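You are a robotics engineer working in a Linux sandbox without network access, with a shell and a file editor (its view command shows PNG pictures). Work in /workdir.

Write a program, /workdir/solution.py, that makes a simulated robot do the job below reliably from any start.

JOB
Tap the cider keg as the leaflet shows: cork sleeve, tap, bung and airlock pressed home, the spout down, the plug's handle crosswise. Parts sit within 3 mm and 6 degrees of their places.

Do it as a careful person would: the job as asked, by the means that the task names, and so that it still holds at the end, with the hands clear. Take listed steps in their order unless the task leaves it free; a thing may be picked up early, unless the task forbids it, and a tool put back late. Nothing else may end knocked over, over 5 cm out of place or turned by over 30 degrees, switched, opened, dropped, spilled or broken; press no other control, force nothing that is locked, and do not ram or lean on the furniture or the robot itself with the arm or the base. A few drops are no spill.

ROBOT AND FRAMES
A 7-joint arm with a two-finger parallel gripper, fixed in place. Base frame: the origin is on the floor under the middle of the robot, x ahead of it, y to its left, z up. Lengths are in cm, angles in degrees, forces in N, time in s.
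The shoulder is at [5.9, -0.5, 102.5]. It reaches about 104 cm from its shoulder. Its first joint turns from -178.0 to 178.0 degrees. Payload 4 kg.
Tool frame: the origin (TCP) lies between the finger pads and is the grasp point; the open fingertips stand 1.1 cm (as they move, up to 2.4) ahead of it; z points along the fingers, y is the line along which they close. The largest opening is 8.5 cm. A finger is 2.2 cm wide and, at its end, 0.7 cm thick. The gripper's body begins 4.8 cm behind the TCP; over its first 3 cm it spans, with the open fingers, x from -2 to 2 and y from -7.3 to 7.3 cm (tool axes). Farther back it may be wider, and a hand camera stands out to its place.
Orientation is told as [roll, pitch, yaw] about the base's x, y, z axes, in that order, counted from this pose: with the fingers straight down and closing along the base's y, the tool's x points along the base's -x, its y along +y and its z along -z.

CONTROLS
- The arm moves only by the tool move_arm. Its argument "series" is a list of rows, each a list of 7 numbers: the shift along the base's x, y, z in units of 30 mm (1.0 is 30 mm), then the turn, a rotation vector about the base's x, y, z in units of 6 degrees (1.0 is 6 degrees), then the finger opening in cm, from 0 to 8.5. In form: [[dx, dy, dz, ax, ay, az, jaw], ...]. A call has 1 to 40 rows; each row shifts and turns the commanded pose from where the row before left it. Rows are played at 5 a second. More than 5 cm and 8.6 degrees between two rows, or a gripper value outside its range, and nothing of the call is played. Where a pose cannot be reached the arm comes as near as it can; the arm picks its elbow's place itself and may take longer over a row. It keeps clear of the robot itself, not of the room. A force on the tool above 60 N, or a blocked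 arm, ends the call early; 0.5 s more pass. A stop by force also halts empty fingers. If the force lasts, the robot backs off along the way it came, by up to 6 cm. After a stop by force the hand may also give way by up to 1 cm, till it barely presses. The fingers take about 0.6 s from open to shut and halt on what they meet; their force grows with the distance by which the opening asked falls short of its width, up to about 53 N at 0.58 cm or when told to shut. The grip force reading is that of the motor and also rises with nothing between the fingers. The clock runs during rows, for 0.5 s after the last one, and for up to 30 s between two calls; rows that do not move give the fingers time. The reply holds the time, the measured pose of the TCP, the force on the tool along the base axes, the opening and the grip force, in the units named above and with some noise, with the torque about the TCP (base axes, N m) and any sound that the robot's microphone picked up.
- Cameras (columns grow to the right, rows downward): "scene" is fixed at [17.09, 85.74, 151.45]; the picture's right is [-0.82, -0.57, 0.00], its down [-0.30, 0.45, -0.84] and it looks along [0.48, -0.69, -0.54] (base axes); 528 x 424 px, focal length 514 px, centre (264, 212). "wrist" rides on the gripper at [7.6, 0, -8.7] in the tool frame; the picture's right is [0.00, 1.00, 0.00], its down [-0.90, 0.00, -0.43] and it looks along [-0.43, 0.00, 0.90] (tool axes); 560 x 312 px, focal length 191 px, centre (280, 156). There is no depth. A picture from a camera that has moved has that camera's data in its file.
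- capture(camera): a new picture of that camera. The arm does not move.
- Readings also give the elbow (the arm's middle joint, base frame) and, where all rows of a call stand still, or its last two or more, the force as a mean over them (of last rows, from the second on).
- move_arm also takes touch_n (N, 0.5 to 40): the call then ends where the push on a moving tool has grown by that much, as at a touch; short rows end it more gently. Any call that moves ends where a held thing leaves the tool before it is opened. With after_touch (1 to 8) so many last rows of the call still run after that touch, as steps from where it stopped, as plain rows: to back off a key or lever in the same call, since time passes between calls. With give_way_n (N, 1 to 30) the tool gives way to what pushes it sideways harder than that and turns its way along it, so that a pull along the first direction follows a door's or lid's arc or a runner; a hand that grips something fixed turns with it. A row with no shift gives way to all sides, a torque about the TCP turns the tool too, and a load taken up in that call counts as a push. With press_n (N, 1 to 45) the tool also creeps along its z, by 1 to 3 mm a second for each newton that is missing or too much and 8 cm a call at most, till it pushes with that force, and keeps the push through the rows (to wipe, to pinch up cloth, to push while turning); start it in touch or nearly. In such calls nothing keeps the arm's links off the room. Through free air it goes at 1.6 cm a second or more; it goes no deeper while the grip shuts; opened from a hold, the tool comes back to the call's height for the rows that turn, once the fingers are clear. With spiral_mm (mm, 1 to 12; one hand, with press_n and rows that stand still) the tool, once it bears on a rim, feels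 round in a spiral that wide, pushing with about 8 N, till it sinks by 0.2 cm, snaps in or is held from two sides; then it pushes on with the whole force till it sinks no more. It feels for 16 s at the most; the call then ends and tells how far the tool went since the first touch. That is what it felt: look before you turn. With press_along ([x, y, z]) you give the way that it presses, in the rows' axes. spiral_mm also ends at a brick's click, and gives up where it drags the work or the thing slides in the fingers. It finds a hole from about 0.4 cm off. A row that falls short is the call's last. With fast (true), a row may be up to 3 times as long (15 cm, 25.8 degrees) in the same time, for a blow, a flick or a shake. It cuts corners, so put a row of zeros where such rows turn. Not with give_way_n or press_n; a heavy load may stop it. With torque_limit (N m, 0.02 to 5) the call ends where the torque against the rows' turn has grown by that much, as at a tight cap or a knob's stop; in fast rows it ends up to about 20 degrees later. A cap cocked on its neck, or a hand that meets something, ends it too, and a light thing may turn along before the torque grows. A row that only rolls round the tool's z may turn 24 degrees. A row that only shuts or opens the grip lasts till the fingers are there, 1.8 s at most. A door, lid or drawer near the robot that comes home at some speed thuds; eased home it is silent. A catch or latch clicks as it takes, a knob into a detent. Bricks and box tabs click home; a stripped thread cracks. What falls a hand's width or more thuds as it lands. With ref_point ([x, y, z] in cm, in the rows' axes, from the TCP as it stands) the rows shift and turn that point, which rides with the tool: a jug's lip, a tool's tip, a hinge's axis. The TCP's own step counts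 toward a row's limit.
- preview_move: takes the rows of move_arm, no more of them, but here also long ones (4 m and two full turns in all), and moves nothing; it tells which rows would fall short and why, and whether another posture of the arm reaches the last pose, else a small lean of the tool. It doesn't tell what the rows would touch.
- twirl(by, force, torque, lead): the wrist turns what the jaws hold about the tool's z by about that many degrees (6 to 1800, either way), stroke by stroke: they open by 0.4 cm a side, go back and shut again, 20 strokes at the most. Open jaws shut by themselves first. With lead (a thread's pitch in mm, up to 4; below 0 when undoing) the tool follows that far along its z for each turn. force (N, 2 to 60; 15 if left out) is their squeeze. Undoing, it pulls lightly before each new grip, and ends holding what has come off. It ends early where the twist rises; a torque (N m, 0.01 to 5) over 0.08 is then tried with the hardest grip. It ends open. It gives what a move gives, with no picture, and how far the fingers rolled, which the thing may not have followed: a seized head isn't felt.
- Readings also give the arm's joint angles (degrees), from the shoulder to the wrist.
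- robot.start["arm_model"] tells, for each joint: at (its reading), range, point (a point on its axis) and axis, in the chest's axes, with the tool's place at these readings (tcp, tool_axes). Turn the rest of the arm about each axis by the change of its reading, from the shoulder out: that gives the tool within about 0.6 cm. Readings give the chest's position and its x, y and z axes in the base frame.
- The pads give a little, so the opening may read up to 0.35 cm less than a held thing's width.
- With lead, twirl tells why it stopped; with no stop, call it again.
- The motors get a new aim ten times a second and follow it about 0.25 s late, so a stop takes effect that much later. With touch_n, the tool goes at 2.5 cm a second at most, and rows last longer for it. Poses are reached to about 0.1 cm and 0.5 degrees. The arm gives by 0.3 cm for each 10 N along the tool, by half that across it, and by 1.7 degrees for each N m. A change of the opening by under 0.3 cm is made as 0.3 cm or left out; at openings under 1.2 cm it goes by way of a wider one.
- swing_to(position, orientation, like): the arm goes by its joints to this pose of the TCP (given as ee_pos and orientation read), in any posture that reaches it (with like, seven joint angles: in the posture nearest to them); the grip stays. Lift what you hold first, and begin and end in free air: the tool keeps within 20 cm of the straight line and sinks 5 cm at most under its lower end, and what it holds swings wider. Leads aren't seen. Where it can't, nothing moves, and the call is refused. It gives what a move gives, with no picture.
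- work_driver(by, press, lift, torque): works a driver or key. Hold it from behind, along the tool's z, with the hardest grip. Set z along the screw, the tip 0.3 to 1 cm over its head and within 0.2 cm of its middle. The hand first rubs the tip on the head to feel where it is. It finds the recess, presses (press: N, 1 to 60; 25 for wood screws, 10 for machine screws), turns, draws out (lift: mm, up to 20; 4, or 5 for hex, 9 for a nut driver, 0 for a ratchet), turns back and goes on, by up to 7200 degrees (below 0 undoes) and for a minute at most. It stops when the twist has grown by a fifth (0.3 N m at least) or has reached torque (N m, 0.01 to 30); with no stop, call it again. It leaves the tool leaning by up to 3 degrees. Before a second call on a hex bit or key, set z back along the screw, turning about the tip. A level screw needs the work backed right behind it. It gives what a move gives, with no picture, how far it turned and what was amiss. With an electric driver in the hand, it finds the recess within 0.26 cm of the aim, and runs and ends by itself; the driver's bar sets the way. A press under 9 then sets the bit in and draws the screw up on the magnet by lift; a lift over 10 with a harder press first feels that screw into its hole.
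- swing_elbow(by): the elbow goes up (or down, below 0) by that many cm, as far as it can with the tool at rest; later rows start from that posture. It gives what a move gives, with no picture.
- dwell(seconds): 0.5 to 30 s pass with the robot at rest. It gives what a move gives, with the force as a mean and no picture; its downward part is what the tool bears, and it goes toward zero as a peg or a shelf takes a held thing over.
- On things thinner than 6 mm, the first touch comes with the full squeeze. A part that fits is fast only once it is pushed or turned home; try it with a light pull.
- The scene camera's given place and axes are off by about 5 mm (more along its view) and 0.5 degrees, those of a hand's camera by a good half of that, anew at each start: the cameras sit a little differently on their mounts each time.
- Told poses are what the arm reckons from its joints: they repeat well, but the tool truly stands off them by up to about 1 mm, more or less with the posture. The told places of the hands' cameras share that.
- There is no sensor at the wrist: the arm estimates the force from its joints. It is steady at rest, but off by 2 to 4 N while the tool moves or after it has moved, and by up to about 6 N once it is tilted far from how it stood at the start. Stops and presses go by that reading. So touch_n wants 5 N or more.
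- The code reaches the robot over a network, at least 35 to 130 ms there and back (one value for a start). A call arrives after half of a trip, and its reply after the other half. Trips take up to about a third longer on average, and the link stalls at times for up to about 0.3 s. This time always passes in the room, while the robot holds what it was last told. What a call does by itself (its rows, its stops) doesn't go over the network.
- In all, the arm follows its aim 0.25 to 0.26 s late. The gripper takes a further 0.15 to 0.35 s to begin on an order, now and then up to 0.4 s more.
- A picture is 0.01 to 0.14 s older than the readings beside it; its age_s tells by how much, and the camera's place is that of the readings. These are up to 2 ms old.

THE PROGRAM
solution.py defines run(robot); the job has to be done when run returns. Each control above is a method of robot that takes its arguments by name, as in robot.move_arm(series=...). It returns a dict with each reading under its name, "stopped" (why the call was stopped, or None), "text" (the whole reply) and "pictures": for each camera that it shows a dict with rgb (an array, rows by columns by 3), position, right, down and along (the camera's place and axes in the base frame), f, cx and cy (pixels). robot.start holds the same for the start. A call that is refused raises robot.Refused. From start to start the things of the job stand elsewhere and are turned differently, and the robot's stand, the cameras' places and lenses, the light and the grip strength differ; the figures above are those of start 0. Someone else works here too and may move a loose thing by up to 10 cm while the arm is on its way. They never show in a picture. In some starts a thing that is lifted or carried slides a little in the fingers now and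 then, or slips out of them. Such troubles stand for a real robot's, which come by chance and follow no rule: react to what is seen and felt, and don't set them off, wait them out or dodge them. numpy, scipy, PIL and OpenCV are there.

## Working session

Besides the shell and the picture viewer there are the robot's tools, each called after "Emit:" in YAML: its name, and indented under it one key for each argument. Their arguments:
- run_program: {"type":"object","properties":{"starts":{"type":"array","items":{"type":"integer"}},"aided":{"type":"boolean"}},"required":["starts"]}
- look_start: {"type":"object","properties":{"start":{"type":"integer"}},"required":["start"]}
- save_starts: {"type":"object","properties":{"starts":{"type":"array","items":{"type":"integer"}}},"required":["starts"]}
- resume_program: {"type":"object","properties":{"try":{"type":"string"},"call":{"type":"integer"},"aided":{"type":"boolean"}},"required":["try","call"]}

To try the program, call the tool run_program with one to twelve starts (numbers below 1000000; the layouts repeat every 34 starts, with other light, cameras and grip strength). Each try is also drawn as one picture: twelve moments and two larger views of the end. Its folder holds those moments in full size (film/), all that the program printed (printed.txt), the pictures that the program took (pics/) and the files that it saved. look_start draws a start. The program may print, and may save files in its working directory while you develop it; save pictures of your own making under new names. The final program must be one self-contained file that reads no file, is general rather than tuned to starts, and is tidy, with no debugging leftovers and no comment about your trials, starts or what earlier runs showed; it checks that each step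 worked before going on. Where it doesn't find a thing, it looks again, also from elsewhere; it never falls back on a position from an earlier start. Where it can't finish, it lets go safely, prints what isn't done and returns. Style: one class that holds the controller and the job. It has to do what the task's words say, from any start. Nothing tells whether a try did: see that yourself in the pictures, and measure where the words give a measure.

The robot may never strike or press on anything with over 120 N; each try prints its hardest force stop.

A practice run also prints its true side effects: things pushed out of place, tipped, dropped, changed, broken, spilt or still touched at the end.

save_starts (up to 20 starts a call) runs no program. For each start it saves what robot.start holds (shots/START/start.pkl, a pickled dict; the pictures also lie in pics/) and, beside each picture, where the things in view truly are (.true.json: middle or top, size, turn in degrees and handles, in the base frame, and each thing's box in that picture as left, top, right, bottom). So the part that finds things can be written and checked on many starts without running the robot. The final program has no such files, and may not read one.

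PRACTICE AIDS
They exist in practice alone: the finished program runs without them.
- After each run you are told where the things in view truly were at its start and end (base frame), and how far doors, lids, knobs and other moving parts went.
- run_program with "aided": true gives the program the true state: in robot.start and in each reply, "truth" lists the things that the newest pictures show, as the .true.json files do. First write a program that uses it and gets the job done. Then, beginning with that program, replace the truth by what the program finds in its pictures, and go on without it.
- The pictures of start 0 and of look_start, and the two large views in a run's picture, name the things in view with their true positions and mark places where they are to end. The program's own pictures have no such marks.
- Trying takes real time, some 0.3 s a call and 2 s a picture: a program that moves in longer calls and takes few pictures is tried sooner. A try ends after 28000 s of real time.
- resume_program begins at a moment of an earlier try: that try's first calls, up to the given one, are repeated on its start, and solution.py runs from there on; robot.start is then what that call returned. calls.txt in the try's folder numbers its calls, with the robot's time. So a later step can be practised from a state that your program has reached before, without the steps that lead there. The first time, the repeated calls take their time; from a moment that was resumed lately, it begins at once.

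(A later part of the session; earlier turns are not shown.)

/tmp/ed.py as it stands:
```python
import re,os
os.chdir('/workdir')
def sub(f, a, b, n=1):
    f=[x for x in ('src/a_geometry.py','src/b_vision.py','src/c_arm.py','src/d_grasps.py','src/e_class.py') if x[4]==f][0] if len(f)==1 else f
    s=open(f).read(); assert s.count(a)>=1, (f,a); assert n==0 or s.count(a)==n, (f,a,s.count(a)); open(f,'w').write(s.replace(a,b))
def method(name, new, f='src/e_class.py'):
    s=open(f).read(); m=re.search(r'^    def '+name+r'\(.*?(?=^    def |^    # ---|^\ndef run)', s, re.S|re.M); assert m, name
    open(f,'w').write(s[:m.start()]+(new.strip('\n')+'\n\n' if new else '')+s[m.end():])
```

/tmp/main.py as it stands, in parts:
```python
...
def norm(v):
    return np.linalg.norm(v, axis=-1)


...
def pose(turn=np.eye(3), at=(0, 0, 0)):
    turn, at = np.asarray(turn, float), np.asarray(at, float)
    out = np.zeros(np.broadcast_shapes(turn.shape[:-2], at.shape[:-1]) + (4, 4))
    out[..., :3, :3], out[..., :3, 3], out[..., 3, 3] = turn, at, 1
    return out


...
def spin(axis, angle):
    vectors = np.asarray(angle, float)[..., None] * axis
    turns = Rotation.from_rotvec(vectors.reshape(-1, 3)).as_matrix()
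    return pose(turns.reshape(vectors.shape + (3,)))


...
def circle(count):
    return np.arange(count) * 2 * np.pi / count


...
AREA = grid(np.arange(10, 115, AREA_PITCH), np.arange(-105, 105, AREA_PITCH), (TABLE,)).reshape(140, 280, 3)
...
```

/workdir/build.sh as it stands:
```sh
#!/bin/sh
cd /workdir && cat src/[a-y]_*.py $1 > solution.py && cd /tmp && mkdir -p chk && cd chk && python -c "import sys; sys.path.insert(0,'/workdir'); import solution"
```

```bash
cd /workdir; sed -n 1,440p src/e_class.py
```

```text
class KegTapper:
    """The controller and the job. A step that fails raises RuntimeError, and is tried again after a new look."""

    def __init__(self, robot):
        self.robot = robot
        self.arm = arm_model(robot.start)
        self.stand = [obstacle(solid(lathe((6.5, 60), (6.5, 109), sides=12)), shift(self.arm.shoulder * (1, 1, 0))),
                      obstacle(solid(lathe((4, 60), (4, 200), sides=8)), shift((*MAST, 0)))]
        self.random = np.random.default_rng(0)
        self.mounts = {"scene": np.eye(4), "wrist": np.eye(4)}
        self.places, self.lay = {}, {}
        self.views, self.table = [], np.zeros(AREA.shape[:2], np.float32)
        self.part, self.tried = None, []
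        self.lost, self.snapped, self.shaken, self.seated = {}, set(), set(), []
        self.held = self.in_hand = self.grasp = None
        self.jaw = robot.start["grip_width"]
        self.rest, self.strain = np.zeros(3), np.zeros(3)
        self.read(robot.start)

    # ------------------------------------------------------------ moving

    def read(self, reply):
        """Takes in a reply, notices a snap or a lost part, and gives why the call was stopped, if it was."""
        self.tool, self.joints = read_pose(reply), np.radians(reply["joint angles"])
        self.width = reply["grip_width"]
        self.force = np.array(reply.get("mean force") or reply["wrist_force"])
        if "snap" in str(reply.get("heard")):
            self.snapped.add(self.part)
        if "pop" in str(reply.get("heard")):
            self.shaken.update(self.seated)
        if self.held:
            self.places[self.held] = self.tool @ self.in_hand
        if self.held and (self.width < 0.5 or "left the tool" in str(reply["stopped"])):
            name, self.held = self.held, None
            if not self.in_hole(name):
                self.forget(name)
            raise RuntimeError(f"the {name} has slipped out of the fingers")
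        return reply["stopped"]

    def move(self, goal, pace=1.0, **options):
        """Moves the tool in a straight line, by at most so many cm a row; keeps count of how far it lags its aim."""
        way, turn = (goal - self.tool)[:3, 3], turn_between(self.tool, goal)
        count = int(min(max(norm(way) / pace, norm(turn) / (4 * DEG)), 39)) + 1
        row = [*(way / 3 / count).tolist(), *(turn / (6 * DEG) / count).tolist(), self.jaw]
        stopped = self.read(self.robot.move_arm(series=[row] * count, **options))
        self.strain = np.zeros(3) if stopped else self.strain + (goal - self.tool)[:3, 3]
        return stopped

    def go(self, goal, within=0.3):
        """Moves through what should be free air, and makes sure that the tool has arrived."""
        for _ in range(3):
            stopped = self.move(goal, touch_n=12)
            if stopped:
                raise RuntimeError(f"the hand has met something ({stopped})")
            miss = max(norm((goal - self.tool)[:3, 3]), 10 * norm(turn_between(self.tool, goal)))
            if miss < within:
                break
        if miss > 0.4:
            raise RuntimeError("the arm has fallen short")

    def touch(self, goal):
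        """Moves slowly towards the goal till the tool meets something; pushes count from the force before it."""
        self.rest, self.strain = self.force, np.zeros(3)
        self.move(goal, pace=0.25, touch_n=7)

    def push(self, axis, limit, distance):
        """Pushes along the axis, harder each step and giving way sideways, till the part snaps in, the force
        reaches the limit or the tool has gone that far or astray."""
        start, snapped = self.tool[:3, 3], len(self.snapped)
        for _ in range(25):
            force, moved = self.rest - self.force, self.tool[:3, 3] - start
            if (len(self.snapped) > snapped or force @ axis > limit or moved @ axis > distance
                    or norm(np.cross(moved, axis)) > ASTRAY):
                break
            wanted = min(max(force @ axis, 3) + 5, limit + 3) * axis
            if self.move(shift(give(self.tool, wanted - force)) @ self.tool, pace=0.3):
                break

    def bear(self, axis, force, rows, **options):
        """Plays rows while the robot keeps up a push along the axis; gives why it stopped, if it did."""
        series = [[0, 0, 0, *(turn / (6 * DEG)).tolist(), self.jaw] for turn in rows]
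        stopped = self.read(self.robot.move_arm(series=series, press_n=force, press_along=axis.tolist(), **options))
        self.strain = np.zeros(3) if stopped else give(self.tool, self.rest - self.force)
        return stopped

    def ease(self):
        """Takes the push off, all but a trace, so that the tool stays where it is."""
        if norm(self.strain) > 0.3:
            self.move(shift(0.15 * unit(self.strain) - self.strain) @ self.tool, pace=0.5)

    def grip(self, jaw):
        """Opens or shuts the fingers, and waits till they stand still."""
        self.jaw, before = float(jaw), np.inf
        while abs(self.width - jaw) > 0.2 and abs(self.width - before) > 0.1:
            before = self.width
            self.read(self.robot.move_arm(series=[[0, 0, 0, 0, 0, 0, self.jaw]] * 2))

    def obstacles(self, without=None):
        return self.stand + [obstacle(body, place) for name, place in self.places.items() if name != without
                             for body in MODELS[name].bulk]

    def moving_points(self):
        """Points all over the hand and what it holds, in the tool's frame."""
        load = [apply(self.in_hand, MODELS[self.held].skin)] if self.held else []
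        return np.vstack([hand_points(self.width)] + load)

    def way_is_clear(self, way, obstacles):
        """Whether straight joint moves through these postures keep clear; nearer the ends they may come closer."""
        shares = np.linspace(0, 1, 7, endpoint=False)[:, None]
        joints = np.vstack([a + shares * (b - a) for a, b in zip(way, way[1:])] + [way[-1]])
        tools, pivots, axes = forward(self.arm, joints)
        gaps = clearance(tools, self.moving_points(), obstacles, 2.0)
        points = apply(tools, self.moving_points())
        needed = np.minimum(*(0.75 * gaps[end] - 0.1 + 0.1 * norm(points - points[end]).min(1) for end in (0, -1)))
        forearms = shift(pivots[:, 3]) @ facing(pivots[:, 5] - pivots[:, 3], axes[:, 3])
        room = clearance(forearms, np.linspace(0 * Z, self.arm.fore * Z, 9), obstacles[1:], 7.5)
        return (gaps >= np.minimum(needed, 1.5)).all() and room.min() > room[0] - 0.5

    def risk(self, tools):
        """How badly a fall of the held part could end at these poses: worst from high up and near the table's edge."""
        points = apply(tools @ self.in_hand, [MODELS[self.held].middle])[..., 0, :]
        room = sample(self.table, (points[..., 1::-1] - AREA[0, 0, 1::-1]) / AREA_PITCH)
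        drop = np.maximum(points[..., 2] - TABLE, 0)
        return 0.01 * drop + 0.5 - 0.5 * np.tanh((room - 2 - 0.6 * drop) / 6)

    def track(self, line, obstacles, margin):
        """Shifts each of a line of poses so that they make a short, safe track with a margin from all things."""
        offsets = self.random.normal(0, (7, 7, 12), (200, 3)) * np.linspace(0, 1, 200)[:, None] ** 0.7
        stops = shift(offsets) @ line[:, None]
        gaps = clearance(stops.reshape(-1, 4, 4), self.moving_points()[::3], obstacles, margin).reshape(len(line), -1)
        rates = 1 + 10 * self.risk(stops) if self.held else np.ones(gaps.shape)
        totals, tracks = np.zeros(1), line[None, :1]
        for poses, rate, gap in [*zip(stops, rates, gaps), (line[-1:], rates[-1, :1], margin)]:
            lengths = norm(poses[:, None, :3, 3] - tracks[:, -1, :3, 3])
            costs = totals + lengths * rate[:, None] + (0.15 if min(lengths.shape) > 1 else 0.5) * lengths ** 2
            tracks = np.hstack([tracks[costs.argmin(1)], poses[:, None]])
            totals = costs.min(1) + 30 * (margin - gap) + 300 * (gap < 0.5)
        return tracks[0, 1:-1]

    def way_to(self, goal):
        """A clear chain of postures to the goal; the joints turn about evenly while the TCP keeps to a track.
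        The steps are short, as the robot would choose a way of its own for a long one."""
        obstacles = self.obstacles(without=self.held)
        start, end = forward(self.arm, np.array([self.joints, goal]))[0][:, :3, 3]
        for attempt in range(10):
            stride = 1.0 if self.held or attempt > 1 else 2.0
            count = 2 + int(max(np.abs(goal - self.joints).max() / (25 * DEG), norm(end - start) / 8) / stride)
            shares = np.linspace(0, 1, count)[:, None]
            even = self.joints + shares * (goal - self.joints)
            even += (attempt > 4) * np.sin(np.pi * shares) * self.random.normal(0, 20 * DEG, 7)
            line = pose(forward(self.arm, even)[0][:, :3, :3], start + shares * (end - start))
            stops = self.track(line, obstacles, (2.5 if self.held else 4) + 0.4 * attempt)
            way = np.vstack([self.joints, converge(self.arm, even, stops, turning=0.2), goal])
            steps = np.abs(np.diff(way, axis=0)).max(1)
            way = way[np.r_[True, np.minimum(steps[:-1], steps[1:]) > 1 * DEG, True]]
            if steps.max() < 70 * DEG and self.way_is_clear(way, obstacles):
                return np.vstack([np.linspace(a, b, 2 + int(np.abs(b - a).max() / (42 * DEG)))[1:]
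                                  for a, b in zip(way, way[1:])])
        return None

    def reach(self, *tools):
        """Brings the tool through free air to the first pose, in a posture from which it can go on to the others.
        Gives whether there was a clear way."""
        (joints,), (costs,) = postures_along(self.arm, np.array(tools)[:, None])
        for _ in range(8):
            best = (costs + travel(self.joints, joints)).argmin()
            if np.isinf(costs[best]):
                break
            costs[np.abs(joints - joints[best]).max(1) < 25 * DEG] = np.inf
            way = self.way_to(converge(self.arm, joints[[best]], tools[0][None])[0])
            if way is not None and all(self.swing_step(posture) for posture in way):
                return True
        return False

    def swing(self, *tools):
        if not self.reach(*tools):
            raise RuntimeError("there is no clear way for the arm")

    def swing_step(self, joints):
        """Goes to a posture, or straight to its pose if the robot refuses that; gives whether it got there."""
        tool = forward(self.arm, joints[None])[0][0]
        turn = tool[:3, :3] @ FINGERS_DOWN
        angles = np.arctan2((turn[2, 1], -turn[2, 0], turn[1, 0]), (turn[2, 2], norm(turn[:2, 0]), turn[0, 0]))
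        try:
            stopped = self.read(self.robot.swing_to(position=tool[:3, 3].tolist(), like=np.degrees(joints).tolist(),
                                                    orientation=np.degrees(angles).tolist()))
        except self.robot.Refused:
            if np.abs(joints - self.joints).max() > 55 * DEG or not self.line_is_clear(tool):
                return False
            stopped = self.move(tool, touch_n=12)
        if stopped:
            raise RuntimeError(f"the arm was stopped on its way ({stopped})")
        return norm((tool - self.tool)[:3, 3]) < 1 and norm(turn_between(tool, self.tool)) < 5 * DEG

    def line_is_clear(self, goal):
        shares = np.linspace(0, 1, 9)
        turn = turn_between(self.tool, goal)
        tools = pose((spin(turn, shares) @ self.tool)[:, :3, :3], np.linspace(self.tool, goal, 9)[:, :3, 3])
        gaps = clearance(tools, self.moving_points(), self.obstacles(without=self.held), 1.5)
        return gaps.min() > 0.6 * gaps[[0, -1]].min() - 0.1

    # ------------------------------------------------------------ looking

    def picture(self, camera):
        return new_view(camera, self.robot.capture(camera=camera)["pictures"][camera], self.tool, self.width)

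    def look_at(self, spot, side, distance=28.0):
        """Takes a picture of a spot with the hand's camera, from as near to this side of it as the arm can."""
        azimuth, elevation, farther, roll = grid(circle(12), np.arange(20, 90, 13) * DEG, (-4, 0, 7), circle(12)).T
        sides = slope(azimuth, elevation)
        tools = (shift(spot + (distance + farther)[:, None] * sides) @ facing(-sides, Z) @ spin(Z, roll)
                 @ spin(X, -12 * DEG) @ inverse(CAMERA))
        joints, awkward = postures(self.arm, tools)
        costs = (awkward + travel(self.joints, joints)).min(1)
        costs += 6 * norm(sides - unit(side)) + 0.08 * np.abs(farther) + 4 * (1 + tools[:, 2, 2])
        points, obstacles = self.moving_points(), self.obstacles(without=self.held)
        free = (tool for tool in tools[np.argsort(costs)[:np.isfinite(costs).sum()]]
                if clearance(tool[None], points, obstacles, 4.0) > 2.5)
        if any(self.reach(tool) for tool in islice(free, 0, 20, 5)):
            return self.picture("wrist")
        raise RuntimeError("the camera cannot be brought there")

    def eye(self, view):
        return view.told @ self.mounts[view.camera]

    def sights(self, views, name, spot=None):
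        """The views, each with its camera's pose and the pixels in which the named thing could be told at the spot."""
        sights = []
        for view in views:
            eye = self.eye(view)
            covering = [(body, view.tool) for body in view.hand]
            for other, place in self.places.items():
                for body in MODELS[other].solids if other != name else ():
                    if other != "board" or spot is not None and may_hide(body, place, eye[:3, 3], spot):
                        covering.append((body, place))
            sights.append((view, eye, (~silhouette(view, eye, covering)).astype(np.float32)))
        return sights

    def refine(self, name, place, views, slack, reaches):
        """Fits a thing to the pictures' edges from this pose on; gives the pose and how well it shows (0 to 1)."""
        places, _, support = fit_edges(views, {**self.places, name: place}, self.mounts, {name: slack}, reaches)
        middle = apply(places[name], [MODELS[name].middle])
        colour = colour_match(MODELS[name], places[name][None], middle, self.sights(views, name, middle[0]))
        return places[name], (support[name] + colour.item()) / 2

    def search_fixture(self, name, views, area):
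        """The pose and the sureness of the keg, the board or the leaflet, whose middle lies over the area."""
        shape = MODELS[name]
        sights = self.sights(views, name)
        offsets = grid(*[np.linspace(-0.45, 0.45, 15) * shape.radius] * 2, (0,))
        guesses = []
        for peak in colour_peaks(shape.solids[0].colour, shape.radius, area + shape.middle[2] * Z, sights, 20):
            away = bearing(peak - self.arm.shoulder)
            turns = spin(Z, circle(24) if name == "board" else away + np.linspace(-80, 80, 17) * DEG)
            scores = colour_match(shape, turns, peak + offsets, sights)
            for k in np.argsort(-scores.max(1))[:5]:
                middle = peak + offsets[scores[k].argmax()]
                guesses.append((scores[k].max(), shift(middle) @ turns[k] @ shift(-shape.middle)))
        guesses.sort(key=lambda guess: -guess[0])
        flat = freedom((3, 3, 0), (0, 0, 15))
        fits = [self.refine(name, place, views, flat, (10, 7, 5, 3, 2)) for _, place in guesses[:8]]
        return max(fits, key=lambda fit: fit[1], default=(None, 0))

    def search_part(self, name, views):
        """The pose and the sureness of a loose part, wherever and however it lies on the table or the board."""
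        shape, (turns, tilts), area = MODELS[name], lying_turns(name), AREA[self.table > 0]
        lowest = apply(turns, shape.corners - shape.middle)[..., 2].min(1)
        offsets = grid(*[np.linspace(-0.85, 0.85, 13) * min(shape.radius, 4)] * 2, np.arange(1, 4.6, 0.7))
        guesses = []
        for peak in colour_peaks(shape.solids[-1].colour, 3.5, np.vstack([area + 2 * Z, area + 3.8 * Z]),
                                 self.sights(views, name), 8):
            middles = offsets + (*peak[:2], TABLE)
            on_board = (np.abs(apply(inverse(self.places["board"]), middles)[:, :2]) < (9, 11)).all(1)
            gaps = lowest[:, None] + offsets[:, 2]
            scores = colour_match(shape, turns, middles, self.sights(views, name, peak))
            scores[(gaps < -0.45) | (gaps > 0.45 + 3.4 * on_board)] = -1
            for tilt in np.unique(tilts):
                for k in np.argsort(-scores.max(1) * (tilts == tilt))[:2]:
                    middle = middles[scores[k].argmax()]
                    guesses.append((scores[k].max(), shift(middle) @ turns[k] @ shift(-shape.middle)))
        guesses.sort(key=lambda guess: -guess[0])
        fits = [self.refine(name, place, views, freedom(0.5, 15), (6, 4, 3, 2)) for _, place in guesses[:20]]
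        place, _ = max(fits, key=lambda fit: fit[1], default=(None, 0))
        return self.refine(name, place, views, freedom(0.5, 15), (3, 2, 1.5, 1.5)) if fits else (None, 0)

    def middle(self, name):
        return apply(self.places[name], MODELS[name].middle)

    def bare_table(self, views):
        """A mask over the places of AREA: where the views agree on bare table."""
        green = counted = 0
        for view, eye, valid in self.sights(views, None):
            pixels = project(view, apply(inverse(eye), AREA))
            seen = sample(valid, pixels)
            green, counted = green + seen * sample(cv2.blur(view.colours["table"], (3, 3)), pixels), counted + seen
        bare = cv2.medianBlur((green > 0.5 * counted + 0.1).astype(np.uint8), 5)
        _, patches, sizes, _ = cv2.connectedComponentsWithStats(bare)
        return bare * (sizes[patches, cv2.CC_STAT_AREA] > 200)

    def measure_table(self):
        """Notes for each place of AREA how far it lies inside the table's edge."""
        mask = self.bare_table(self.views) | (self.table > 0)
        if not mask.any():
            raise RuntimeError("the table is not to be seen")
        self.table = inside(cv2.fillConvexPoly(mask, cv2.convexHull(cv2.findNonZero(mask)), 1))

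    def find_fixtures(self):
        """Finds the keg, the board and the leaflet roughly, in the scene's picture and if need be from above."""
        views = [self.picture("scene")]
        distance = norm(AREA[::2, ::2, :2] - self.arm.shoulder[:2])
        area = AREA[::2, ::2][(distance > 28) & (distance < 110)]
        for direction in np.array((30, -10, 60, -50, 0)) * DEG:
            for name in FIXTURES:
                if name not in self.places:
                    place, sureness = self.search_fixture(name, views, area)
                    self.places.update({name: place} if sureness > 0.33 else {})
            if "keg" in self.places and "board" in self.places:
                return
            spot = self.arm.shoulder * (1, 1, 0) + 55 * heading(direction) + TABLE * Z
            views = views[1:] + [self.look_at(spot, slope(direction + np.pi, 70 * DEG), 50), self.picture("scene")]
        raise RuntimeError("the keg and the board are not to be seen")

    def survey(self):
        """Looks over the table from several sides: finds the fixtures, the cameras' mounts and the loose parts."""
        self.grip(WIDE_OPEN)
        self.find_fixtures()
        board, keg = self.places["board"], self.places["keg"]
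        back = bearing(self.arm.shoulder - board[:3, 3])
        views = [self.look_at(apply(board, (0, 4, 2)), slope(back - 60 * DEG, 60 * DEG)),
                 self.look_at(apply(board, (6, 0, 2)), slope(back + np.pi, 70 * DEG)),
                 self.look_at(apply(board, (0, -6, 2)), slope(back + 60 * DEG, 60 * DEG)),
                 self.look_at(apply(keg, (-8, 0, 12)), slope(bearing(-keg[:3, 0]) - 20 * DEG, 45 * DEG), 24)]
        self.views = views + [self.picture("scene")]
        for _ in range(2):
            for name, reach in [("board", 14)] + [("keg", 5)] * (not self.seated):
                fits = [self.search_fixture(name, views, AREA[norm(AREA - self.places[name][:3, 3]) < reach]),
                        self.refine(name, self.places[name], views, freedom((1, 1, 0), (0, 0, 3)), (3, 2))]
                self.places[name] = max(fits, key=lambda fit: fit[1])[0]
            self.calibrate()
        self.measure_table()
        for name in ("tap", "sleeve", "bung", "airlock", "plug"):
            if name not in self.seated and not self.in_hole(name):
                self.forget(name)
                place, sureness = self.search_part(name, self.views)
                self.places.update({name: place} if sureness > SURE else {})

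    def calibrate(self):
        """Fits the fixtures and the two cameras' mounts to the survey's pictures."""
        flat = freedom((1, 1, 0), (0, 0, 3))
        near = {"keg": flat, "board": flat, "wrist": freedom(0.3, 0.3)}
        far = {"scene": freedom((0.5, 0.5, 1), 0.5), **({"leaflet": 2 * flat} if "leaflet" in self.places else {})}
        before, fixtures = self.places["keg"], {name: self.places[name] for name in FIXTURES if name in self.places}
        for views, slack, reaches in ((self.views[:-1], near, (4, 3, 2, 2, 1.5)),
                                      (self.views, {**far, "keg": flat / 999, "board": flat / 999}, (10, 7, 5, 3)),
                                      (self.views, {**near, **far}, (3, 2, 2, 1.5))):
            fixtures, self.mounts, _ = fit_edges(views, fixtures, self.mounts, slack, reaches)
        self.places.update(fixtures)
        self.places.update({name: fixtures["keg"] @ inverse(before) @ self.places[name] for name in self.seated})

    def forget(self, name):
        if name in self.places:
            self.lost[name] = self.middle(name)
            del self.places[name]

    def find(self, name):
        """Finds a loose part anew: near where it was last, then all round the keg and the board."""
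        spots = [self.lost.get(name, self.middle("board")),
                 *apply(self.places["keg"], [(-16, 0, 0), (0, 12, 0), (0, -12, 0), (16, 0, 0)]),
                 *apply(self.places["board"], [(14, 0, 0), (0, 16, 0), (-10, 0, 0)])]
        views = []
        if norm(spots[0] - self.seat(name)[:3, 3]) < 6 and self.inspect(name):
            return
        self.grip(WIDE_OPEN)
        for spot in spots:
            for _ in range(3):
                side = bearing(spot - self.places["keg"][:3, 3]) + self.random.uniform(-1.5, 1.5)
                views.append(self.look_at((*spot[:2], TABLE + 2), slope(side, 55 * DEG), 22))
                place, sureness = self.search_part(name, views[-3:] + [self.picture("scene")])
                if sureness < 0.4:
                    break
                before, spot = spot, apply(place, MODELS[name].middle)
                if sureness > SURE and len(views) > 1 and norm((spot - before)[:2]) < 3:
                    self.places[name] = place
                    return
        raise RuntimeError(f"the {name} is not to be seen")

    def look_in_hand(self):
        """Fits the held part anew, as it may have slid or swivelled between the pads. One picture tells little of
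        a slight swivel or of a slight slide along its line of sight, so these are left out."""
        name, view, fits = self.held, self.picture("wrist"), []
        before, middle = self.places[name], MODELS[name].middle
        centre = shift(apply(self.in_hand, middle))
        swivels = ((0, 0.1), (0, 6), (-20, 6), (20, 6), (-40, 6), (40, 6))
        for (angle, play), x, z in product(swivels, (0, -0.7, 0.7), (0, -0.7, 0.7)):
            guess = shift((x, 0, z)) @ centre @ spin(Y, angle * DEG) @ inverse(centre) @ self.in_hand
            slack = {name: freedom((0.3, 0.15, 0.3), (play / 6, play, play / 6), guess[:3, :3].T)}
            places, _, support = fit_edges([view], {**self.places, name: self.tool @ guess}, self.mounts, slack,
                                           (7, 5, 3, 2, 1.5, 1.5))
            slide, swivel = apply(places[name], middle) - self.middle(name), turn_between(before, places[name])
            swivel *= norm(swivel) > 7 * DEG
            fits.append((support[name] - 0.04 * norm(slide) - 0.12 * norm(swivel) - 0.07 * swivel.any(), slide, swivel))
            if fits[0][0] > 0.77:
                break
        _, slide, swivel = max(fits, key=lambda fit: fit[0])
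        sight = unit(self.middle(name) - self.eye(view)[:3, 3])
        slide -= np.clip(slide @ sight, -0.3, 0.3) * sight
        self.places[name] = about(shift(self.middle(name)), twist(np.r_[slide, swivel])) @ before
        self.in_hand = inverse(self.tool) @ self.places[name]

    # ------------------------------------------------------------ planning

    def seat(self, name):
        return self.places[MODELS[name].host] @ MODELS[name].seat

    def offset(self, name):
        return apply(inverse(self.seat(name)), self.places[name][:3, 3])

    def height(self, name):
        """How far a part stands out of its seat."""
        return self.offset(name)[2]

    def in_hole(self, name):
        if name not in self.places or MODELS[name].host not in ("keg", *self.seated):
            return False
        return norm(self.offset(name)[:2]) < ASTRAY and -1.5 < self.height(name) < MODELS[name].nose - 0.2

    def passage(self, name):
        """The motions away from its seat that a part goes through as it is put in; the farthest comes first."""
        shape = MODELS[name]
        steps = [shift(height * Z) for height in (shape.nose + STANDOFF, shape.nose / 2, -0.3)]
        twists = [spin(Z, side * shape.twists * TWIST) for side in (-1, 1) if shape.twists]
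        return [about(self.seat(name), step) for step in steps + twists]

    def rate_poses(self, name, tools, jaws, motions, least):
        """How poor each pose of the tool is for taking or leaving a part; inf where it is out of reach or has less
        than the least gap. The empty hand comes and goes along its z axis, and makes the motions with the part."""
        hovering, carried = tools @ shift(-HOVER * Z), [motion @ tools for motion in motions]
        gaps, obstacles = np.full(len(tools), ROOMY), self.obstacles(without=name)
```

```bash
cd /workdir; sed -n 440,865p src/e_class.py
```

```text
        gaps, obstacles = np.full(len(tools), ROOMY), self.obstacles(without=name)
        for legs, jaw in zip(([tools, *carried], [tools, tools @ shift(-2.5 * Z)], [hovering]), (*jaws, WIDE_OPEN)):
            for poses in legs:
                free = gaps > least
                found = clearance(poses[free], hand_points(jaw), obstacles, ROOMY, floor=TABLE - 0.3)
                gaps[free] = np.minimum(gaps[free], found)
        free, costs = gaps > least, np.full(len(tools), np.inf)
        joints, awkward = postures_along(self.arm, np.array([tools, hovering, *carried[:1], *carried[3:]])[:, free])
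        costs[free] = (awkward + 0.5 * travel(self.joints, joints)).min(1)
        return costs + 1.5 * (1 + tools[:, 2, 2]) + 4 * (1 - gaps / ROOMY)

    def rate(self, name, grasps, place, motions, least=TIGHT):
        """For each grasp the best pose of the tool at a part's place, and how poor it is."""
        tools = place @ own_turns(name)[:, None] @ grasps.tool
        costs = np.zeros(tools.shape[:2])
        for jaws in set(zip(grasps.width, grasps.opening)):
            alike = (grasps.width == jaws[0]) & (grasps.opening == jaws[1])
            poses = tools[:, alike].reshape(-1, 4, 4)
            costs[:, alike] = self.rate_poses(name, poses, jaws, motions, least).reshape(len(tools), -1)
        return tools[costs.argmin(0), np.arange(len(grasps))], costs.min(0)

    def plan(self, name):
        """Chooses how to take a part. Gives the grasp, the tool's pose for it and, if the part lies badly for
        going straight in, the places where it had better be laid down and taken anew."""
        plans = []
        for rough, least in ((False, TIGHT), (True, TIGHT), (True, GRAZING)):
            grasps = np.concatenate([holds(name)] + ([pinches(name)] if rough else [])).view(np.recarray)
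            plans.append(self.best_plan(name, grasps, least))
            if plans[-1][0] < 2 * PINCH:
                break
        cost, *choice = min(plans, key=lambda plan: plan[0])
        if np.isinf(cost):
            raise RuntimeError(f"the hand cannot get at the {name}")
        return choice

    def best_plan(self, name, grasps, least):
        way_in = self.passage(name)
        tools, taking = self.rate(name, grasps, self.places[name], way_in[:2] if self.in_hole(name) else [], least)
        taking += sum(norm(turn_between(tools, tool)) < 20 * DEG for tool in self.tried)
        putting, proper = np.full(len(grasps), np.inf), grasps.cost < PINCH
        putting[proper] = self.rate(name, grasps[proper], self.seat(name), way_in)[1]
        if np.isinf(taking).all():
            return np.inf,
        useful = np.isfinite(np.minimum(taking, putting))
        grasps, tools, taking, putting = grasps[useful], tools[useful], taking[useful], putting[useful]
        costs = grasps.cost + taking + putting
        cost, best, rests = costs.min(), costs.argmin(), []
        places = list(self.resting_places(name)) if cost > EASY + 3 else []
        for place in places:
            laying = grasps.cost + self.rate(name, grasps, place, LOWERING)[1]
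            room = clearance(place[None], np.zeros((1, 3)), self.obstacles(without=name), 15, floor=0).item()
            first, second = (laying + taking).min(), min((laying + putting).min(), 35 - room)
            total = max(first, second) + 0.1 * min(first, second) + 1 + self.carrying(name, place[:3, 3])
            if total < cost:
                cost, best, rests = total, (laying + taking).argmin(), [place] + places
            if cost < EASY + 3:
                break
        return cost, grasps[best], tools[best], rests

    def carrying(self, name, spots):
        """What it costs to carry a part to each spot; most if the keg is in the way."""
        way = np.linspace(np.broadcast_to(self.middle(name), spots.shape), spots, 9)[..., :2]
        passing = norm(way - self.middle("keg")[:2])
        return 0.05 * norm(way[-1] - way[0]) + 3 * (passing.min(0) < np.minimum(passing[0] - 1, 16))

    def resting_places(self, name):
        """Poses at which a part could be laid down on bare table, clear of all else; the better ones first."""
        shape = MODELS[name]
        room = inside(self.bare_table(self.views + [self.picture("scene")]))
        for other in self.places.keys() - {name}:
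            for corner in apply(self.places[other], MODELS[other].skin[::20]):
                room = np.minimum(room, norm(AREA[..., :2] - corner[:2]))
        costs = (0.25 * np.abs(norm(AREA[..., :2] - self.arm.shoulder[:2]) - 52) + 0.4 * np.maximum(0, 20 - self.table)
                 + 2 * self.carrying(name, AREA) + 99 * (room < 5))
        turns = [spin(Z, yaw) @ spin(Y, tilt) @ spin(Z, roll) for tilt, roll in np.radians(shape.rests)
                 for yaw in np.radians((0, 70, -70, 180) if tilt or shape.rolls else (0,))]
        turns += list(spin(Z, circle(5)) @ pose(self.lay[name][:3, :3]))
        for wanted in (8, 11, 15):
            spot = AREA.reshape(-1, 3)[(costs + 0.3 * wanted * np.maximum(0, wanted - room)).argmin()]
            costs[norm(AREA - spot) < 6] += 99
            for turn in spin(Z, bearing(self.arm.shoulder - spot)) @ turns:
                under = apply(turn, shape.middle) * (1, 1, 0) + apply(turn, shape.corners)[:, 2].min() * Z
                yield shift(spot - under) @ turn

    # ------------------------------------------------------------ handling

    def pick(self, name, grasp, planned):
        """Takes a part and lifts it; gives False if it turns out to be elsewhere than it was thought to be."""
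        thought, back = self.places[name], shift(-HOVER * Z)
        self.grip(WIDE_OPEN)
        self.swing(planned @ back, planned)
        if not self.in_hole(name):
            slack = freedom((0.25, 0.25, 0), (1, 1, 4), thought[:3, :3].T)
            place, sureness = self.refine(name, thought, [self.picture("wrist")], slack, (7, 5, 3, 2, 1.5, 1.5))
            if sureness > SURE and norm(apply(place, MODELS[name].middle) - self.middle(name)) < 0.6:
                self.places[name] = place
            elif grasp.cost < PINCH:
                return False
        tool = shift(apply(self.places[name] @ inverse(thought), planned[:3, 3]) - planned[:3, 3]) @ planned
        self.grip(grasp.opening)
        self.go(tool @ shift(-2 * Z))
        self.go(tool, within=0.15)
        self.grip(0)
        if self.width < 0.5 or grasp.cost < PINCH and not -0.45 < self.width - grasp.width < 0.3:
            self.grip(grasp.opening)
            self.go(tool @ back)
            return False
        self.held, self.in_hand, self.grasp = name, inverse(planned) @ thought, grasp
        if self.in_hole(name):
            self.draw_out()
        else:
            self.lift()
        self.look_in_hand()
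        return True

    def lift(self):
        """Lifts the held part back the way that the hand came, or more steeply if it would drag over something."""
        ways = HOVER * unit(np.linspace(-self.tool[:3, 2], Z, 4))
        tools = shift(np.linspace(ways / 4, ways, 4)) @ self.tool
        gaps = clearance(tools.reshape(-1, 4, 4), self.moving_points(), self.obstacles(without=self.held), 0.3)
        self.go(tools[-1, gaps.reshape(4, -1).min(0).argmax()])

    def draw_out(self):
        """Pulls the held part straight out of its hole."""
        name = self.held
        out = self.seat(name)[:3, 2]
        self.rest, self.strain = self.force, np.zeros(3)
        self.push(out, 30, MODELS[name].nose - self.height(name))
        self.ease()
        self.snapped.discard(name)
        self.go(shift(STANDOFF * out) @ self.tool)

    def bring(self, place, motions):
        """Brings the held part near a place, short of it by the first motion. Gives the turn about its axis that
        it is to have there, or None if the hand could not leave it at that place."""
        tools = place @ own_turns(self.held) @ inverse(self.in_hand)
        costs = self.rate_poses(self.held, tools, (self.grasp.width, self.grasp.opening), motions, GRAZING)
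        for _ in range(3):
            tool = tools[costs.argmin()]
            if np.isinf(costs).all():
                break
            if self.reach(*(motion @ tool for motion in motions), tool @ shift(-HOVER * Z)):
                return inverse(place) @ tool @ self.in_hand
            costs[norm(turn_between(tools, tool)) < 25 * DEG] = np.inf
        return None

    def let_go(self):
        self.held = None
        self.grip(self.grasp.opening)
        self.move(self.tool @ shift(-HOVER * Z), touch_n=12)

    def lay_down(self, places):
        """Lays the held part down at the first of these places at which the hand can leave it, or else where it lay."""
        for place in [*places, self.lay[self.held]]:
            turn = self.bring(place, LOWERING)
            if turn is not None:
                self.look_in_hand()
                tool = place @ turn @ inverse(self.in_hand)
                self.go(shift(2 * Z) @ tool)
                self.touch(shift(-0.15 * Z) @ tool)
                self.ease()
                self.let_go()
                return
        raise RuntimeError(f"there is no place to lay the {self.held} down")

    def fetch(self, name):
        """Takes a part so that it can be put in; one that lies badly for that is first laid down elsewhere."""
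        for _ in range(8):
            if name not in self.places:
                self.find(name)
            if not self.in_hole(name):
                self.lay[name] = self.places[name]
            grasp, tool, rests = self.plan(name)
            self.tried.append(tool)
            if not self.pick(name, grasp, tool):
                self.tried.append(tool)
                self.forget(name)
            elif rests:
                self.lay_down(rests)
            else:
                return
        raise RuntimeError(f"the {name} could not be taken")

    # ------------------------------------------------------------ fitting

    def enter(self, name):
        """Starts the held part into its hole, feeling round for it under a light push."""
        shape, seat = MODELS[name], self.seat(name)
        turn = self.bring(seat, self.passage(name))
        if turn is None:
            raise RuntimeError(f"the {name} cannot be put in as it is held")

        def tool_at(offset):
            return seat @ shift(offset) @ spin(Z, -shape.twists * TWIST) @ turn @ inverse(self.in_hand)

        for aside in [np.zeros(3), *(0.5 * heading(circle(3)))]:
            self.go(tool_at((shape.nose + STANDOFF) * Z))
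            self.look_in_hand()
            self.go(tool_at(aside + (shape.nose + 0.6) * Z), within=0.15)
            self.rest = self.force
            stopped = self.bear(-seat[:3, 2], FEELING_PUSH, np.zeros((3, 3)), spiral_mm=7)
            if name in self.snapped:
                return
            tip = apply(inverse(seat) @ self.places[name], -shape.nose * Z)
            if tip[2] < (0.1 if "sank" in str(stopped) else -0.42) and norm(tip[:2]) < 0.95:
                error = seat[:3, :3] @ (*tip[:2], max(0, tip[2] + 0.3))
                self.in_hand = inverse(self.tool) @ shift(-error) @ self.places[name]
                self.move(tool_at(min(tip[2], -0.3) * Z + shape.nose * Z))
                return
            self.ease()
            self.go(shift(STANDOFF * seat[:3, 2]) @ self.tool)
        raise RuntimeError(f"the {name} does not go into its hole")

    def wiggle(self, name):
        """Works a part that sticks round in a narrow cone, while pushing it."""
        seat = self.seat(name)
        leans = WIGGLE * heading(circle(18)) @ seat[:3, :3].T
        leans = np.vstack([np.linspace(0, leans[0], 4), leans[1:], np.linspace(leans[0], 0, 4)])
        self.bear(-seat[:3, 2], WIGGLING_PUSH, np.diff(leans, axis=0), ref_point=(seat - self.tool)[:3, 3].tolist())

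    def push_held(self, name, limit):
        if name not in self.snapped:
            self.push(-self.seat(name)[:3, 2], limit, max(self.height(name), 0.15) + 0.25)
        if name not in self.snapped and norm(self.offset(name)[:2]) > ASTRAY:
            raise RuntimeError(f"the {name} has missed its hole")

    def slide_in(self, name):
        self.push_held(name, WIGGLING_PUSH)
        if name not in self.snapped and self.height(name) > 0.6:
            self.wiggle(name)
        self.push_held(name, HELD_PUSH)

    def twist_in(self, name):
        """A stopper that drops in loosely is drawn back, turned a little and tried again, till it bites."""
        seat = self.seat(name)
        for left in range(2 * MODELS[name].twists, -1, -1):
            self.push(-seat[:3, 2], SLIDING_PUSH, self.height(name) - 0.3)
            if self.height(name) > 0.35 or name in self.snapped or not left:
                return
            self.ease()
            axis = pose(seat[:3, :3], self.places[name][:3, 3])
            self.move(about(axis, shift(1.1 * Z)) @ self.tool, pace=0.5)
            self.move(about(axis, spin(Z, TWIST)) @ self.tool)
            self.touch(about(axis, shift(-1.1 * Z)) @ self.tool)

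    def put_in(self, name):
        """Fetches a part, puts it into its hole and pushes it as hard as the grip allows. One that may have to be
        twisted in is only left standing in the hole if it is held from the side, as it would swivel."""
        if not self.held and not (name in self.snapped and self.in_hole(name)):
            self.fetch(name)
        if self.held:
            self.enter(name)
            if not MODELS[name].twists:
                self.slide_in(name)
            elif self.in_hand[2, 2] < -0.75:
                self.twist_in(name)
            self.ease()
            self.let_go()

    def press(self, name):
        """Presses a part home with the fingertips, which bear more than the grip does."""
        grasps, seat, back = pushes(name), self.seat(name), MODELS[name].back
        out = seat[:3, 2]
        upright = pose(seat[:3, :3], apply(self.places[name], back * Z) - back * out)
        tools, costs = self.rate(name, grasps, upright, [shift(2.5 * out)])
        if np.isinf(costs).all():
            raise RuntimeError(f"the fingertips cannot get at the {name}")
        tool = tools[(costs + grasps.cost).argmin()]
        self.grip(grasps.opening[0])
        self.swing(shift(2.5 * out) @ tool, tool)
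        self.go(shift(1.8 * out) @ tool, within=0.15)
        self.touch(shift(-0.4 * out) @ tool)
        self.push(-out, FIRM_PUSH, (self.tool - tool)[:3, 3] @ out + max(self.height(name), 0) + 0.6)
        if name not in self.snapped and (self.force - self.rest) @ out < 7:
            self.forget(name)
        self.ease()
        self.go(shift(2.5 * out) @ self.tool)

    def inspect(self, name):
        """Looks at a part's seat from two sides and notes how the part stands in it, straight or cocked.
        Gives whether it is there."""
        shape, seat = MODELS[name], self.seat(name)
        spot, front = apply(seat, shape.middle), bearing(-self.places["keg"][:3, 0])
        self.grip(WIDE_OPEN)
        views = [self.look_at(spot, slope(front + side * DEG, 35 * DEG), 17) for side in (-60, 60)]

        def fit(guess, shifts, tilts):
            slack = {name: freedom(shifts, (tilts, tilts, 8 if shape.rolls else 0)), "wrist": freedom(0.05, 0.1),
                     shape.host: freedom(0, 0)}
            places, _, support = fit_edges(views, {**self.places, name: seat @ guess}, self.mounts, slack,
                                           (5, 3, 2, 1.5, 1.5))
            return support[name] - 0.02 * (tilts - 2), places[name]

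        fits = [fit(shift(out * Z), (0.1, 0.1, 0.6), 2) for out in np.arange(0, shape.nose, 0.4)]
        if name not in self.snapped and max(support for support, _ in fits) < 0.7:
            fits += [fit(spin(axis, tilt * DEG) @ shift(share * shape.nose * Z), 0.4, 8)
                     for axis, tilt, share in product(heading(circle(8)), (15, 35), (0.35, 0.7))]
        support, place = max(fits, key=lambda fit: fit[0])
        self.places.update({name: place} if support > PRESENT else {})
        return support > PRESENT

    def lean(self, name):
        """How far a part's axis is off that of its seat."""
        return np.arccos(min(self.places[name][:3, 2] @ self.seat(name)[:3, 2], 1))

    def sits_right(self, name):
        """Whether a part is within 3 mm and 6 degrees of its seat, and has snapped in if it is of that kind."""
        shape, seat = MODELS[name], self.seat(name)
        home = name in self.snapped or not shape.snaps and self.height(name) < 0.2
        near = norm(self.middle(name) - apply(seat, shape.middle)) < 0.3
        return home and near and norm(turn_between(seat, self.places[name])) < 6 * DEG

    def straighten(self, name):
        """Sets a part that leans in its hole upright, by shutting the pads on it where it ought to stand."""
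        seat, grasps, turns = self.seat(name), holds(name), own_turns(name)
        grasps = grasps[grasps.opening == grasps.opening[0]]
        tools = (seat @ turns[:, None] @ grasps.tool).reshape(-1, 4, 4)
        across = np.abs(tools[:, :3, 1] @ unit(self.places[name][:3, 2] - seat[:3, 2]))
        costs = np.tile(grasps.cost, len(turns)) + 30 * (1 - across) - apply(inverse(seat), tools[:, :3, 3])[:, 2]
        costs += self.rate_poses(name, tools, (grasps.width[0], grasps.opening[0]), [], TIGHT)
        if np.isfinite(costs).any():
            tool, self.grasp = tools[costs.argmin()], grasps[0]
            self.swing(tool @ shift(-HOVER * Z), tool)
            self.go(tool, within=0.15)
            self.grip(0)
            self.let_go()

    def drive_home(self, name):
        """Presses or straightens a part that is in its hole till it is seen to sit right; gives whether it does."""
        straightenings = presses = 2
        while True:
            seen = self.inspect(name)
            if not self.in_hole(name) or self.lean(name) > 25 * DEG:
                return False
            if seen and straightenings and name in self.snapped and self.lean(name) * MODELS[name].back > 0.17:
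                straightenings -= 1
                self.straighten(name)
            elif seen and self.sits_right(name):
                self.places[name] = self.seat(name)
                return True
            elif presses:
                presses -= 1
                self.press(name)
            else:
                return False

    # ------------------------------------------------------------ the job

    def back_off(self):
        """Takes the hand, with what it holds, a little away from whatever it has met."""
        self.ease()
        if self.held and self.in_hole(self.held) and self.held not in self.snapped:
            self.draw_out()
        elif self.held and self.in_hole(self.held):
            self.let_go()
        else:
            ways = [self.tool @ shift(-3 * Z), shift(3 * Z) @ self.tool, self.tool]
            gaps = clearance(np.array(ways), self.moving_points(), self.obstacles(without=self.held), 2.0)
            self.move(ways[gaps.argmax()], touch_n=12)

    def start_afresh(self):
        """Frees the hand and looks over the table again."""
        self.back_off()
        if self.held:
            self.lay_down(self.resting_places(self.held))
        self.survey()

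    def attempt(self, step, *arguments):
        """Does a step, and tries it again after a failure: afresh, unless only the part has slipped away."""
        failures, trouble = 0, None
        while failures < 7:
            try:
                if trouble and (self.part in self.places or failures > 1):
                    self.start_afresh()
                return step(*arguments)
            except RuntimeError as error:
                trouble = error
                failures += 0.4 if "slipped" in str(error) else 1
        raise trouble

    def fit(self, name):
        self.part, self.tried = name, []
        for _ in range(4):
            self.attempt(self.put_in, name)
            if self.attempt(self.drive_home, name):
                self.seated.append(name)
                return
            self.snapped.discard(name)
        raise RuntimeError(f"the {name} does not sit right")

    def confirm(self, name):
        """Makes sure that a part, and with it the one that it sits in, has stayed home."""
        self.part = name
        if name in self.shaken:
            self.attempt(self.press, name)
        if not self.attempt(self.drive_home, name):
            self.seated.remove(name)
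            raise RuntimeError(f"the {name} has not stayed home")

    def withdraw(self):
        """Lets go of what is still held, on the table if it can, and takes the hand clear."""
        with suppress(RuntimeError):
            if self.held:
                self.attempt(self.start_afresh)
        with suppress(RuntimeError):
            if self.held:
                self.move(shift((TABLE - self.tool[2, 3]) * Z) @ self.tool, touch_n=7)
                self.let_go()
            self.swing(read_pose(self.robot.start))

    def run(self):
        try:
            self.attempt(self.survey)
            for name in PARTS:
                self.fit(name)
            for name in ("airlock", "tap", "plug"):
                self.confirm(name)
        except RuntimeError as trouble:
            print(f"Not done: {', '.join(name for name in PARTS if name not in self.seated)}: {trouble}.")
        else:
            print("The keg is tapped.")
        self.withdraw()


def run(robot):
    KegTapper(robot).run()
```

```bash
cd /tmp; cat > fix1.py <<'EOF'
from ed import *
sub('e', '''        costs = (0.25 * np.abs(norm(AREA[..., :2] - self.arm.shoulder[:2]) - 52) + 0.4 * np.maximum(0, 20 - self.table)
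                 + 2 * self.carrying(name, AREA) + 99 * (room < 5))
''', '''        costs = (0.25 * np.abs(norm(AREA[..., :2] - self.arm.shoulder[:2]) - 52) + 0.5 * np.maximum(0, 20 - self.table)
                 + 99 * (room < 5))
''')
sub('e', '''        for wanted in (8, 11, 15):
            spot = AREA.reshape(-1, 3)[(costs + 0.3 * wanted * np.maximum(0, wanted - room)).argmin()]
''', '''        for wanted, weight in ((9, 2.0), (14, 1.0), (14, 0.3)):
            spot = AREA.reshape(-1, 3)[(costs + np.maximum(0, wanted - room) + weight * carrying).argmin()]
''')
sub('e', '''        turns += list(spin(Z, circle(5)) @ pose(self.lay[name][:3, :3]))
''', '''        turns += list(spin(Z, circle(5)) @ pose(self.lay[name][:3, :3]))
        carrying = self.carrying(name, AREA)
''')
EOF
python fix1.py; cd /workdir; ./build.sh dbg.py; cd /tmp; cat t_plan.py; cat t_121.py
```

```text
from lib import *
from multiprocessing import Pool
CAL=pickle.load(open('/tmp/cal.pkl','rb')); P=pickle.load(open('/tmp/parts.pkl','rb'))
def setup(n):
    r=rec(n); k=KegTapper(Record(start=r['start'])); V=views_of(r); k.places=dict(P[n]); k.mounts=CAL[n][1]; k.views=V[2:6]+V[:1]; k.picture=lambda c: V[0]; k.measure_table()
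    return k
def total(k,name,g,tool,goal,motions):
    G=grasp_table([g.tool],g.width,g.opening,[g.cost])
    return g.cost+k.rate(name,G,k.places[name],[])[1][0]+k.rate(name,G,goal,motions)[1][0]
def one(n):
    if P[n] is None: return f"{n} no data"
    k=setup(n); out=[]; t0=time.time()
    for name in PARTS:
        if name not in k.places: out.append(name+" MISSING"); k.places[name]=k.seat(name); k.seated.append(name); continue
        o=name[:3]
        for _ in range(4):
            k.lay[name]=k.places[name]
            try: g,tool,rests=k.plan(name)
            except RuntimeError as e: o+=' NONE!!! '+str(e)[:22]; break
            c=total(k,name,g,tool,*((rests[0],LOWERING) if rests else (k.seat(name),k.passage(name))))
            o+=f" {c:.1f} w{g.width:.1f}{'s' if g.opening-g.width<.8 else ''} l{np.degrees(np.arccos(np.clip(-tool[2,2],-1,1))):.0f}"
            if not rests: break
            d=norm(rests[0][:3,3]-k.places[name][:3,3]); cc=k.carrying(name,rests[0][:3,3]); k.places[name]=rests[0]; o+=' =>%.0f d%.0f%s'%(np.degrees(np.arccos(np.clip(rests[0][2,2],-1,1))),d,'K'*bool(cc>.05*d+2))
        if '=>' in o or 'NONE' in o or c>11: out.append(o)
        k.places[name]=k.seat(name); k.seated.append(name)
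    return f"{n%34:2d} {time.time()-t0:.0f}s "+' | '.join(out)
if __name__=='__main__':
    with Pool(2) as p:
        for o in p.imap(one,[int(a)+34 for a in sys.argv[1:]] or range(34,68)): print(o,flush=True)
from replay import *
k,A=state('036_start121',28); n='airlock'; k.lay[n]=k.places[n]; k.part=n
g=holds(n); tools,taking=k.rate(n,g,k.places[n],[]); putting=k.rate(n,g,k.seat(n),k.passage(n))[1]
c=g.cost+taking+putting
for i in np.argsort(c)[:4]: print(g.width[i],g.opening[i],g.cost[i].round(1),taking[i].round(1),putting[i].round(1),tools[i,:3,2].round(2))
for i in np.argsort(g.cost+taking)[:4]: print('take',g.width[i],g.opening[i],g.cost[i].round(1),taking[i].round(1),putting[i].round(1),tools[i,:3,2].round(2))
print({m:p[:3,3].round(1) for m,p in k.places.items()})
P=list(k.resting_places(n)); print(np.unique(np.array([apply(p,MODELS[n].middle)[:2] for p in P]).round(),axis=0))
from PIL import Image
Image.fromarray(np.asarray(A['shots'][29]['picture']['rgb'])).resize((1120,624)).save('/tmp/o.png')
```

```bash
cd /tmp; (OMP_NUM_THREADS=1 python t_plan.py 1 7 16 18 > o1.txt 2>&1 &) ; OMP_NUM_THREADS=1 python t_plan.py 23 24 28 19 > o2.txt 2>&1; sleep 20; cut -c1-220 o1.txt o2.txt | head -90
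```

```text
 1 109s plu 11.3 w4.0s l26 =>100 d52K 9.5 w4.0s l25 =>0 d10 1.7 w4.0 l0
 7 110s plu 3.4 w1.1 l27 =>63 d55K 4.2 w1.1 l33 =>0 d9 1.6 w4.0 l0
16 64s plu 4.9 w1.1 l46 =>1 d5 2.7 w4.0 l30
18 55s plu 4.7 w1.1 l45 =>0 d45 1.7 w4.0 l15
23 101s bun 1.7 w4.0 l14 =>90 d49 7.6 w4.0 l60
24 100s plu 2.7 w4.0 l60 =>0 d20 1.8 w4.0 l15
28 68s bun 3.6 w4.0 l35 =>90 d19 9.2 w4.0 l30
53 no data
```

```bash
cd /tmp; cat > fix2.py <<'EOF'
from ed import *
sub('e', '''                failures += 0.4 if "slipped" in str(error) else 1
''', '''                failures += 0.4 if "slipped" in str(error) else 2 if "not to be seen" in str(error) else 1
''')
EOF
python fix2.py; cd /workdir; ./build.sh dbg.py; cp -r src src_v6; awk 'length>120' src/*.py; cat dbg.py 2>/dev/null | head -80 || cat src/dbg.py | head -80
```

```text
import pickle, time, functools, traceback
np.set_printoptions(precision=2, suppress=True, linewidth=220)
LOG = open("log.txt", "w"); RECORD = []; STATE = Record(depth=0, call=0, t=0, truth={})
TRUE = {'tap plug':'plug','cork sleeve':'sleeve','wooden tap':'tap','wooden bung':'bung','white airlock':'airlock','fittings board':'board','leaflet':'leaflet'}
def log(*a): print("  " * STATE.depth + " ".join(str(x) for x in a), file=LOG, flush=True)
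def short(x):
    if isinstance(x, np.ndarray) and x.shape == (4, 4): return f"<{x[:3,3]} z{x[:3,2]} y{x[:3,1]}>"
    if isinstance(x, np.ndarray): return str(x) if x.size < 8 else "arr"
    if isinstance(x, (float, np.floating)): return "%.2f" % x
    if isinstance(x, tuple): return "(" + ", ".join(short(v) for v in x) + ")"
    if isinstance(x, Record): return "view" if hasattr(x, "tones") else "{" + " ".join(f"{k}={short(v)}" for k, v in vars(x).items()) + "}"
    if isinstance(x, list): return f"[{len(x)}]"
    return str(x)[:60]
def trace(name, args=True):
    f = getattr(KegTapper, name)
    @functools.wraps(f)
    def g(self, *a, **k):
        log(f"> {name}", *([short(x) for x in a] if args else a[:1] if a and isinstance(a[0], str) else []), f"@{STATE.call} t{STATE.t:.0f}"); STATE.depth += 1; t0 = time.process_time()
        try: r = f(self, *a, **k)
        except RuntimeError as e: log("RAISE", e); raise
        finally: STATE.depth -= 1
        if r is not None: log(f"< {name}", short(r), "cpu %.1f" % (time.process_time() - t0))
        return r
    setattr(KegTapper, name, g)
_fe = fit_edges
SUP = []
def fit_edges(*a):
    r = _fe(*a); SUP.append(r[2]); return r
_sr = KegTapper.inspect
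def sr(self, name):
    SUP.clear(); r = _sr(self, name); seat = self.seat(name); t = STATE.truth.get(name)
    if name not in self.places: log("sits", name, "GONE", "sup %.2f" % max(s[name] for s in SUP)); return r
    log("sits", name, r and self.sits_right(name), "off", apply(inverse(seat), self.places[name][:3, 3]), "ang", np.degrees(seat[:3,:3].T @ turn_between(seat, self.places[name])), "sup %.2f" % max(s[name] for s in SUP if name in s), "err", t and self.middle(name) - t["centre"])
    return r
KegTapper.inspect = sr
_plan = KegTapper.plan
def plan(self, name):
    t0 = time.process_time(); g, tool, rests = _plan(self, name)
    log("plan", name, "w%.1f o%.1f c%.1f" % (g.width, g.opening, g.cost), "z", tool[:3, 2], "rests", len(rests), rests and rests[0][:3, 2], "cpu %.0f" % (time.process_time() - t0))
    return g, tool, rests
KegTapper.plan = plan
for n in ("survey", "find", "fetch", "pick", "bring", "lay_down", "let_go", "enter", "twist_in", "wiggle", "put_in", "push", "ease", "press", "lift", "straighten", "fit", "drive_home", "draw_out", "back_off", "start_afresh", "confirm", "withdraw", "search_part", "search_fixture"):
    trace(n, args=False)
_read = KegTapper.read
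def read(self, reply):
    STATE.t = reply["time_s"]
    try: return _read(self, reply)
    finally:
        extra = ""
        name = self.held
        if name and MODELS[name].host in self.places:
            e = apply(inverse(self.seat(name)), self.places[name][:3, 3])
            if norm(e) < 6: extra = f"rel {e} F {-self.force @ self.seat(name)[:3,:3]}"
        if not getattr(STATE, "swing", 0) or reply["stopped"] or reply.get("heard"):
            log(f"#{STATE.call}", self.tool[:3, 3], f"w{self.width:.2f}", extra or f"f {self.force}", str(reply["stopped"] or "")[:50], reply.get("heard") or "", "PICS" if reply.get("pictures") else "")
KegTapper.read = read
SWINGS = []
_step = KegTapper.swing_step
def step(self, j):
    STATE.swing = 1; j0 = self.joints; t0 = STATE.t
    try: r = _step(self, j)
    finally:
        STATE.swing = 0
        SWINGS.append(dict(call=STATE.call, a=j0, b=j, c=self.joints, places=dict(self.places), held=self.held, in_hand=self.in_hand, width=self.width, t=STATE.t - t0))
    if not r: log("REFUSED swing", np.degrees(j))
    return r
KegTapper.swing_step = step
def picture(self, camera):
    reply = self.robot.capture(camera=camera)
    for t in reply.get("truth") or []: STATE.truth[TRUE[t["name"]]] = t
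    RECORD.append(dict(call=STATE.call, camera=camera, picture=dict(reply["pictures"][camera]), tool=self.tool, width=self.width, truth=reply.get("truth"), joints=self.joints,
                       places=dict(self.places), mounts=dict(self.mounts), held=self.held, in_hand=self.in_hand, seated=list(self.seated)))
    log(f"#{STATE.call} picture {camera} no {len(RECORD) - 1}")
    return new_view(camera, reply["pictures"][camera], self.tool, self.width)
KegTapper.picture = picture
_lih = KegTapper.look_in_hand
def lih(self):
    before = self.in_hand; r = _lih(self); d = self.in_hand @ inverse(before); m = MODELS[self.held].middle
```

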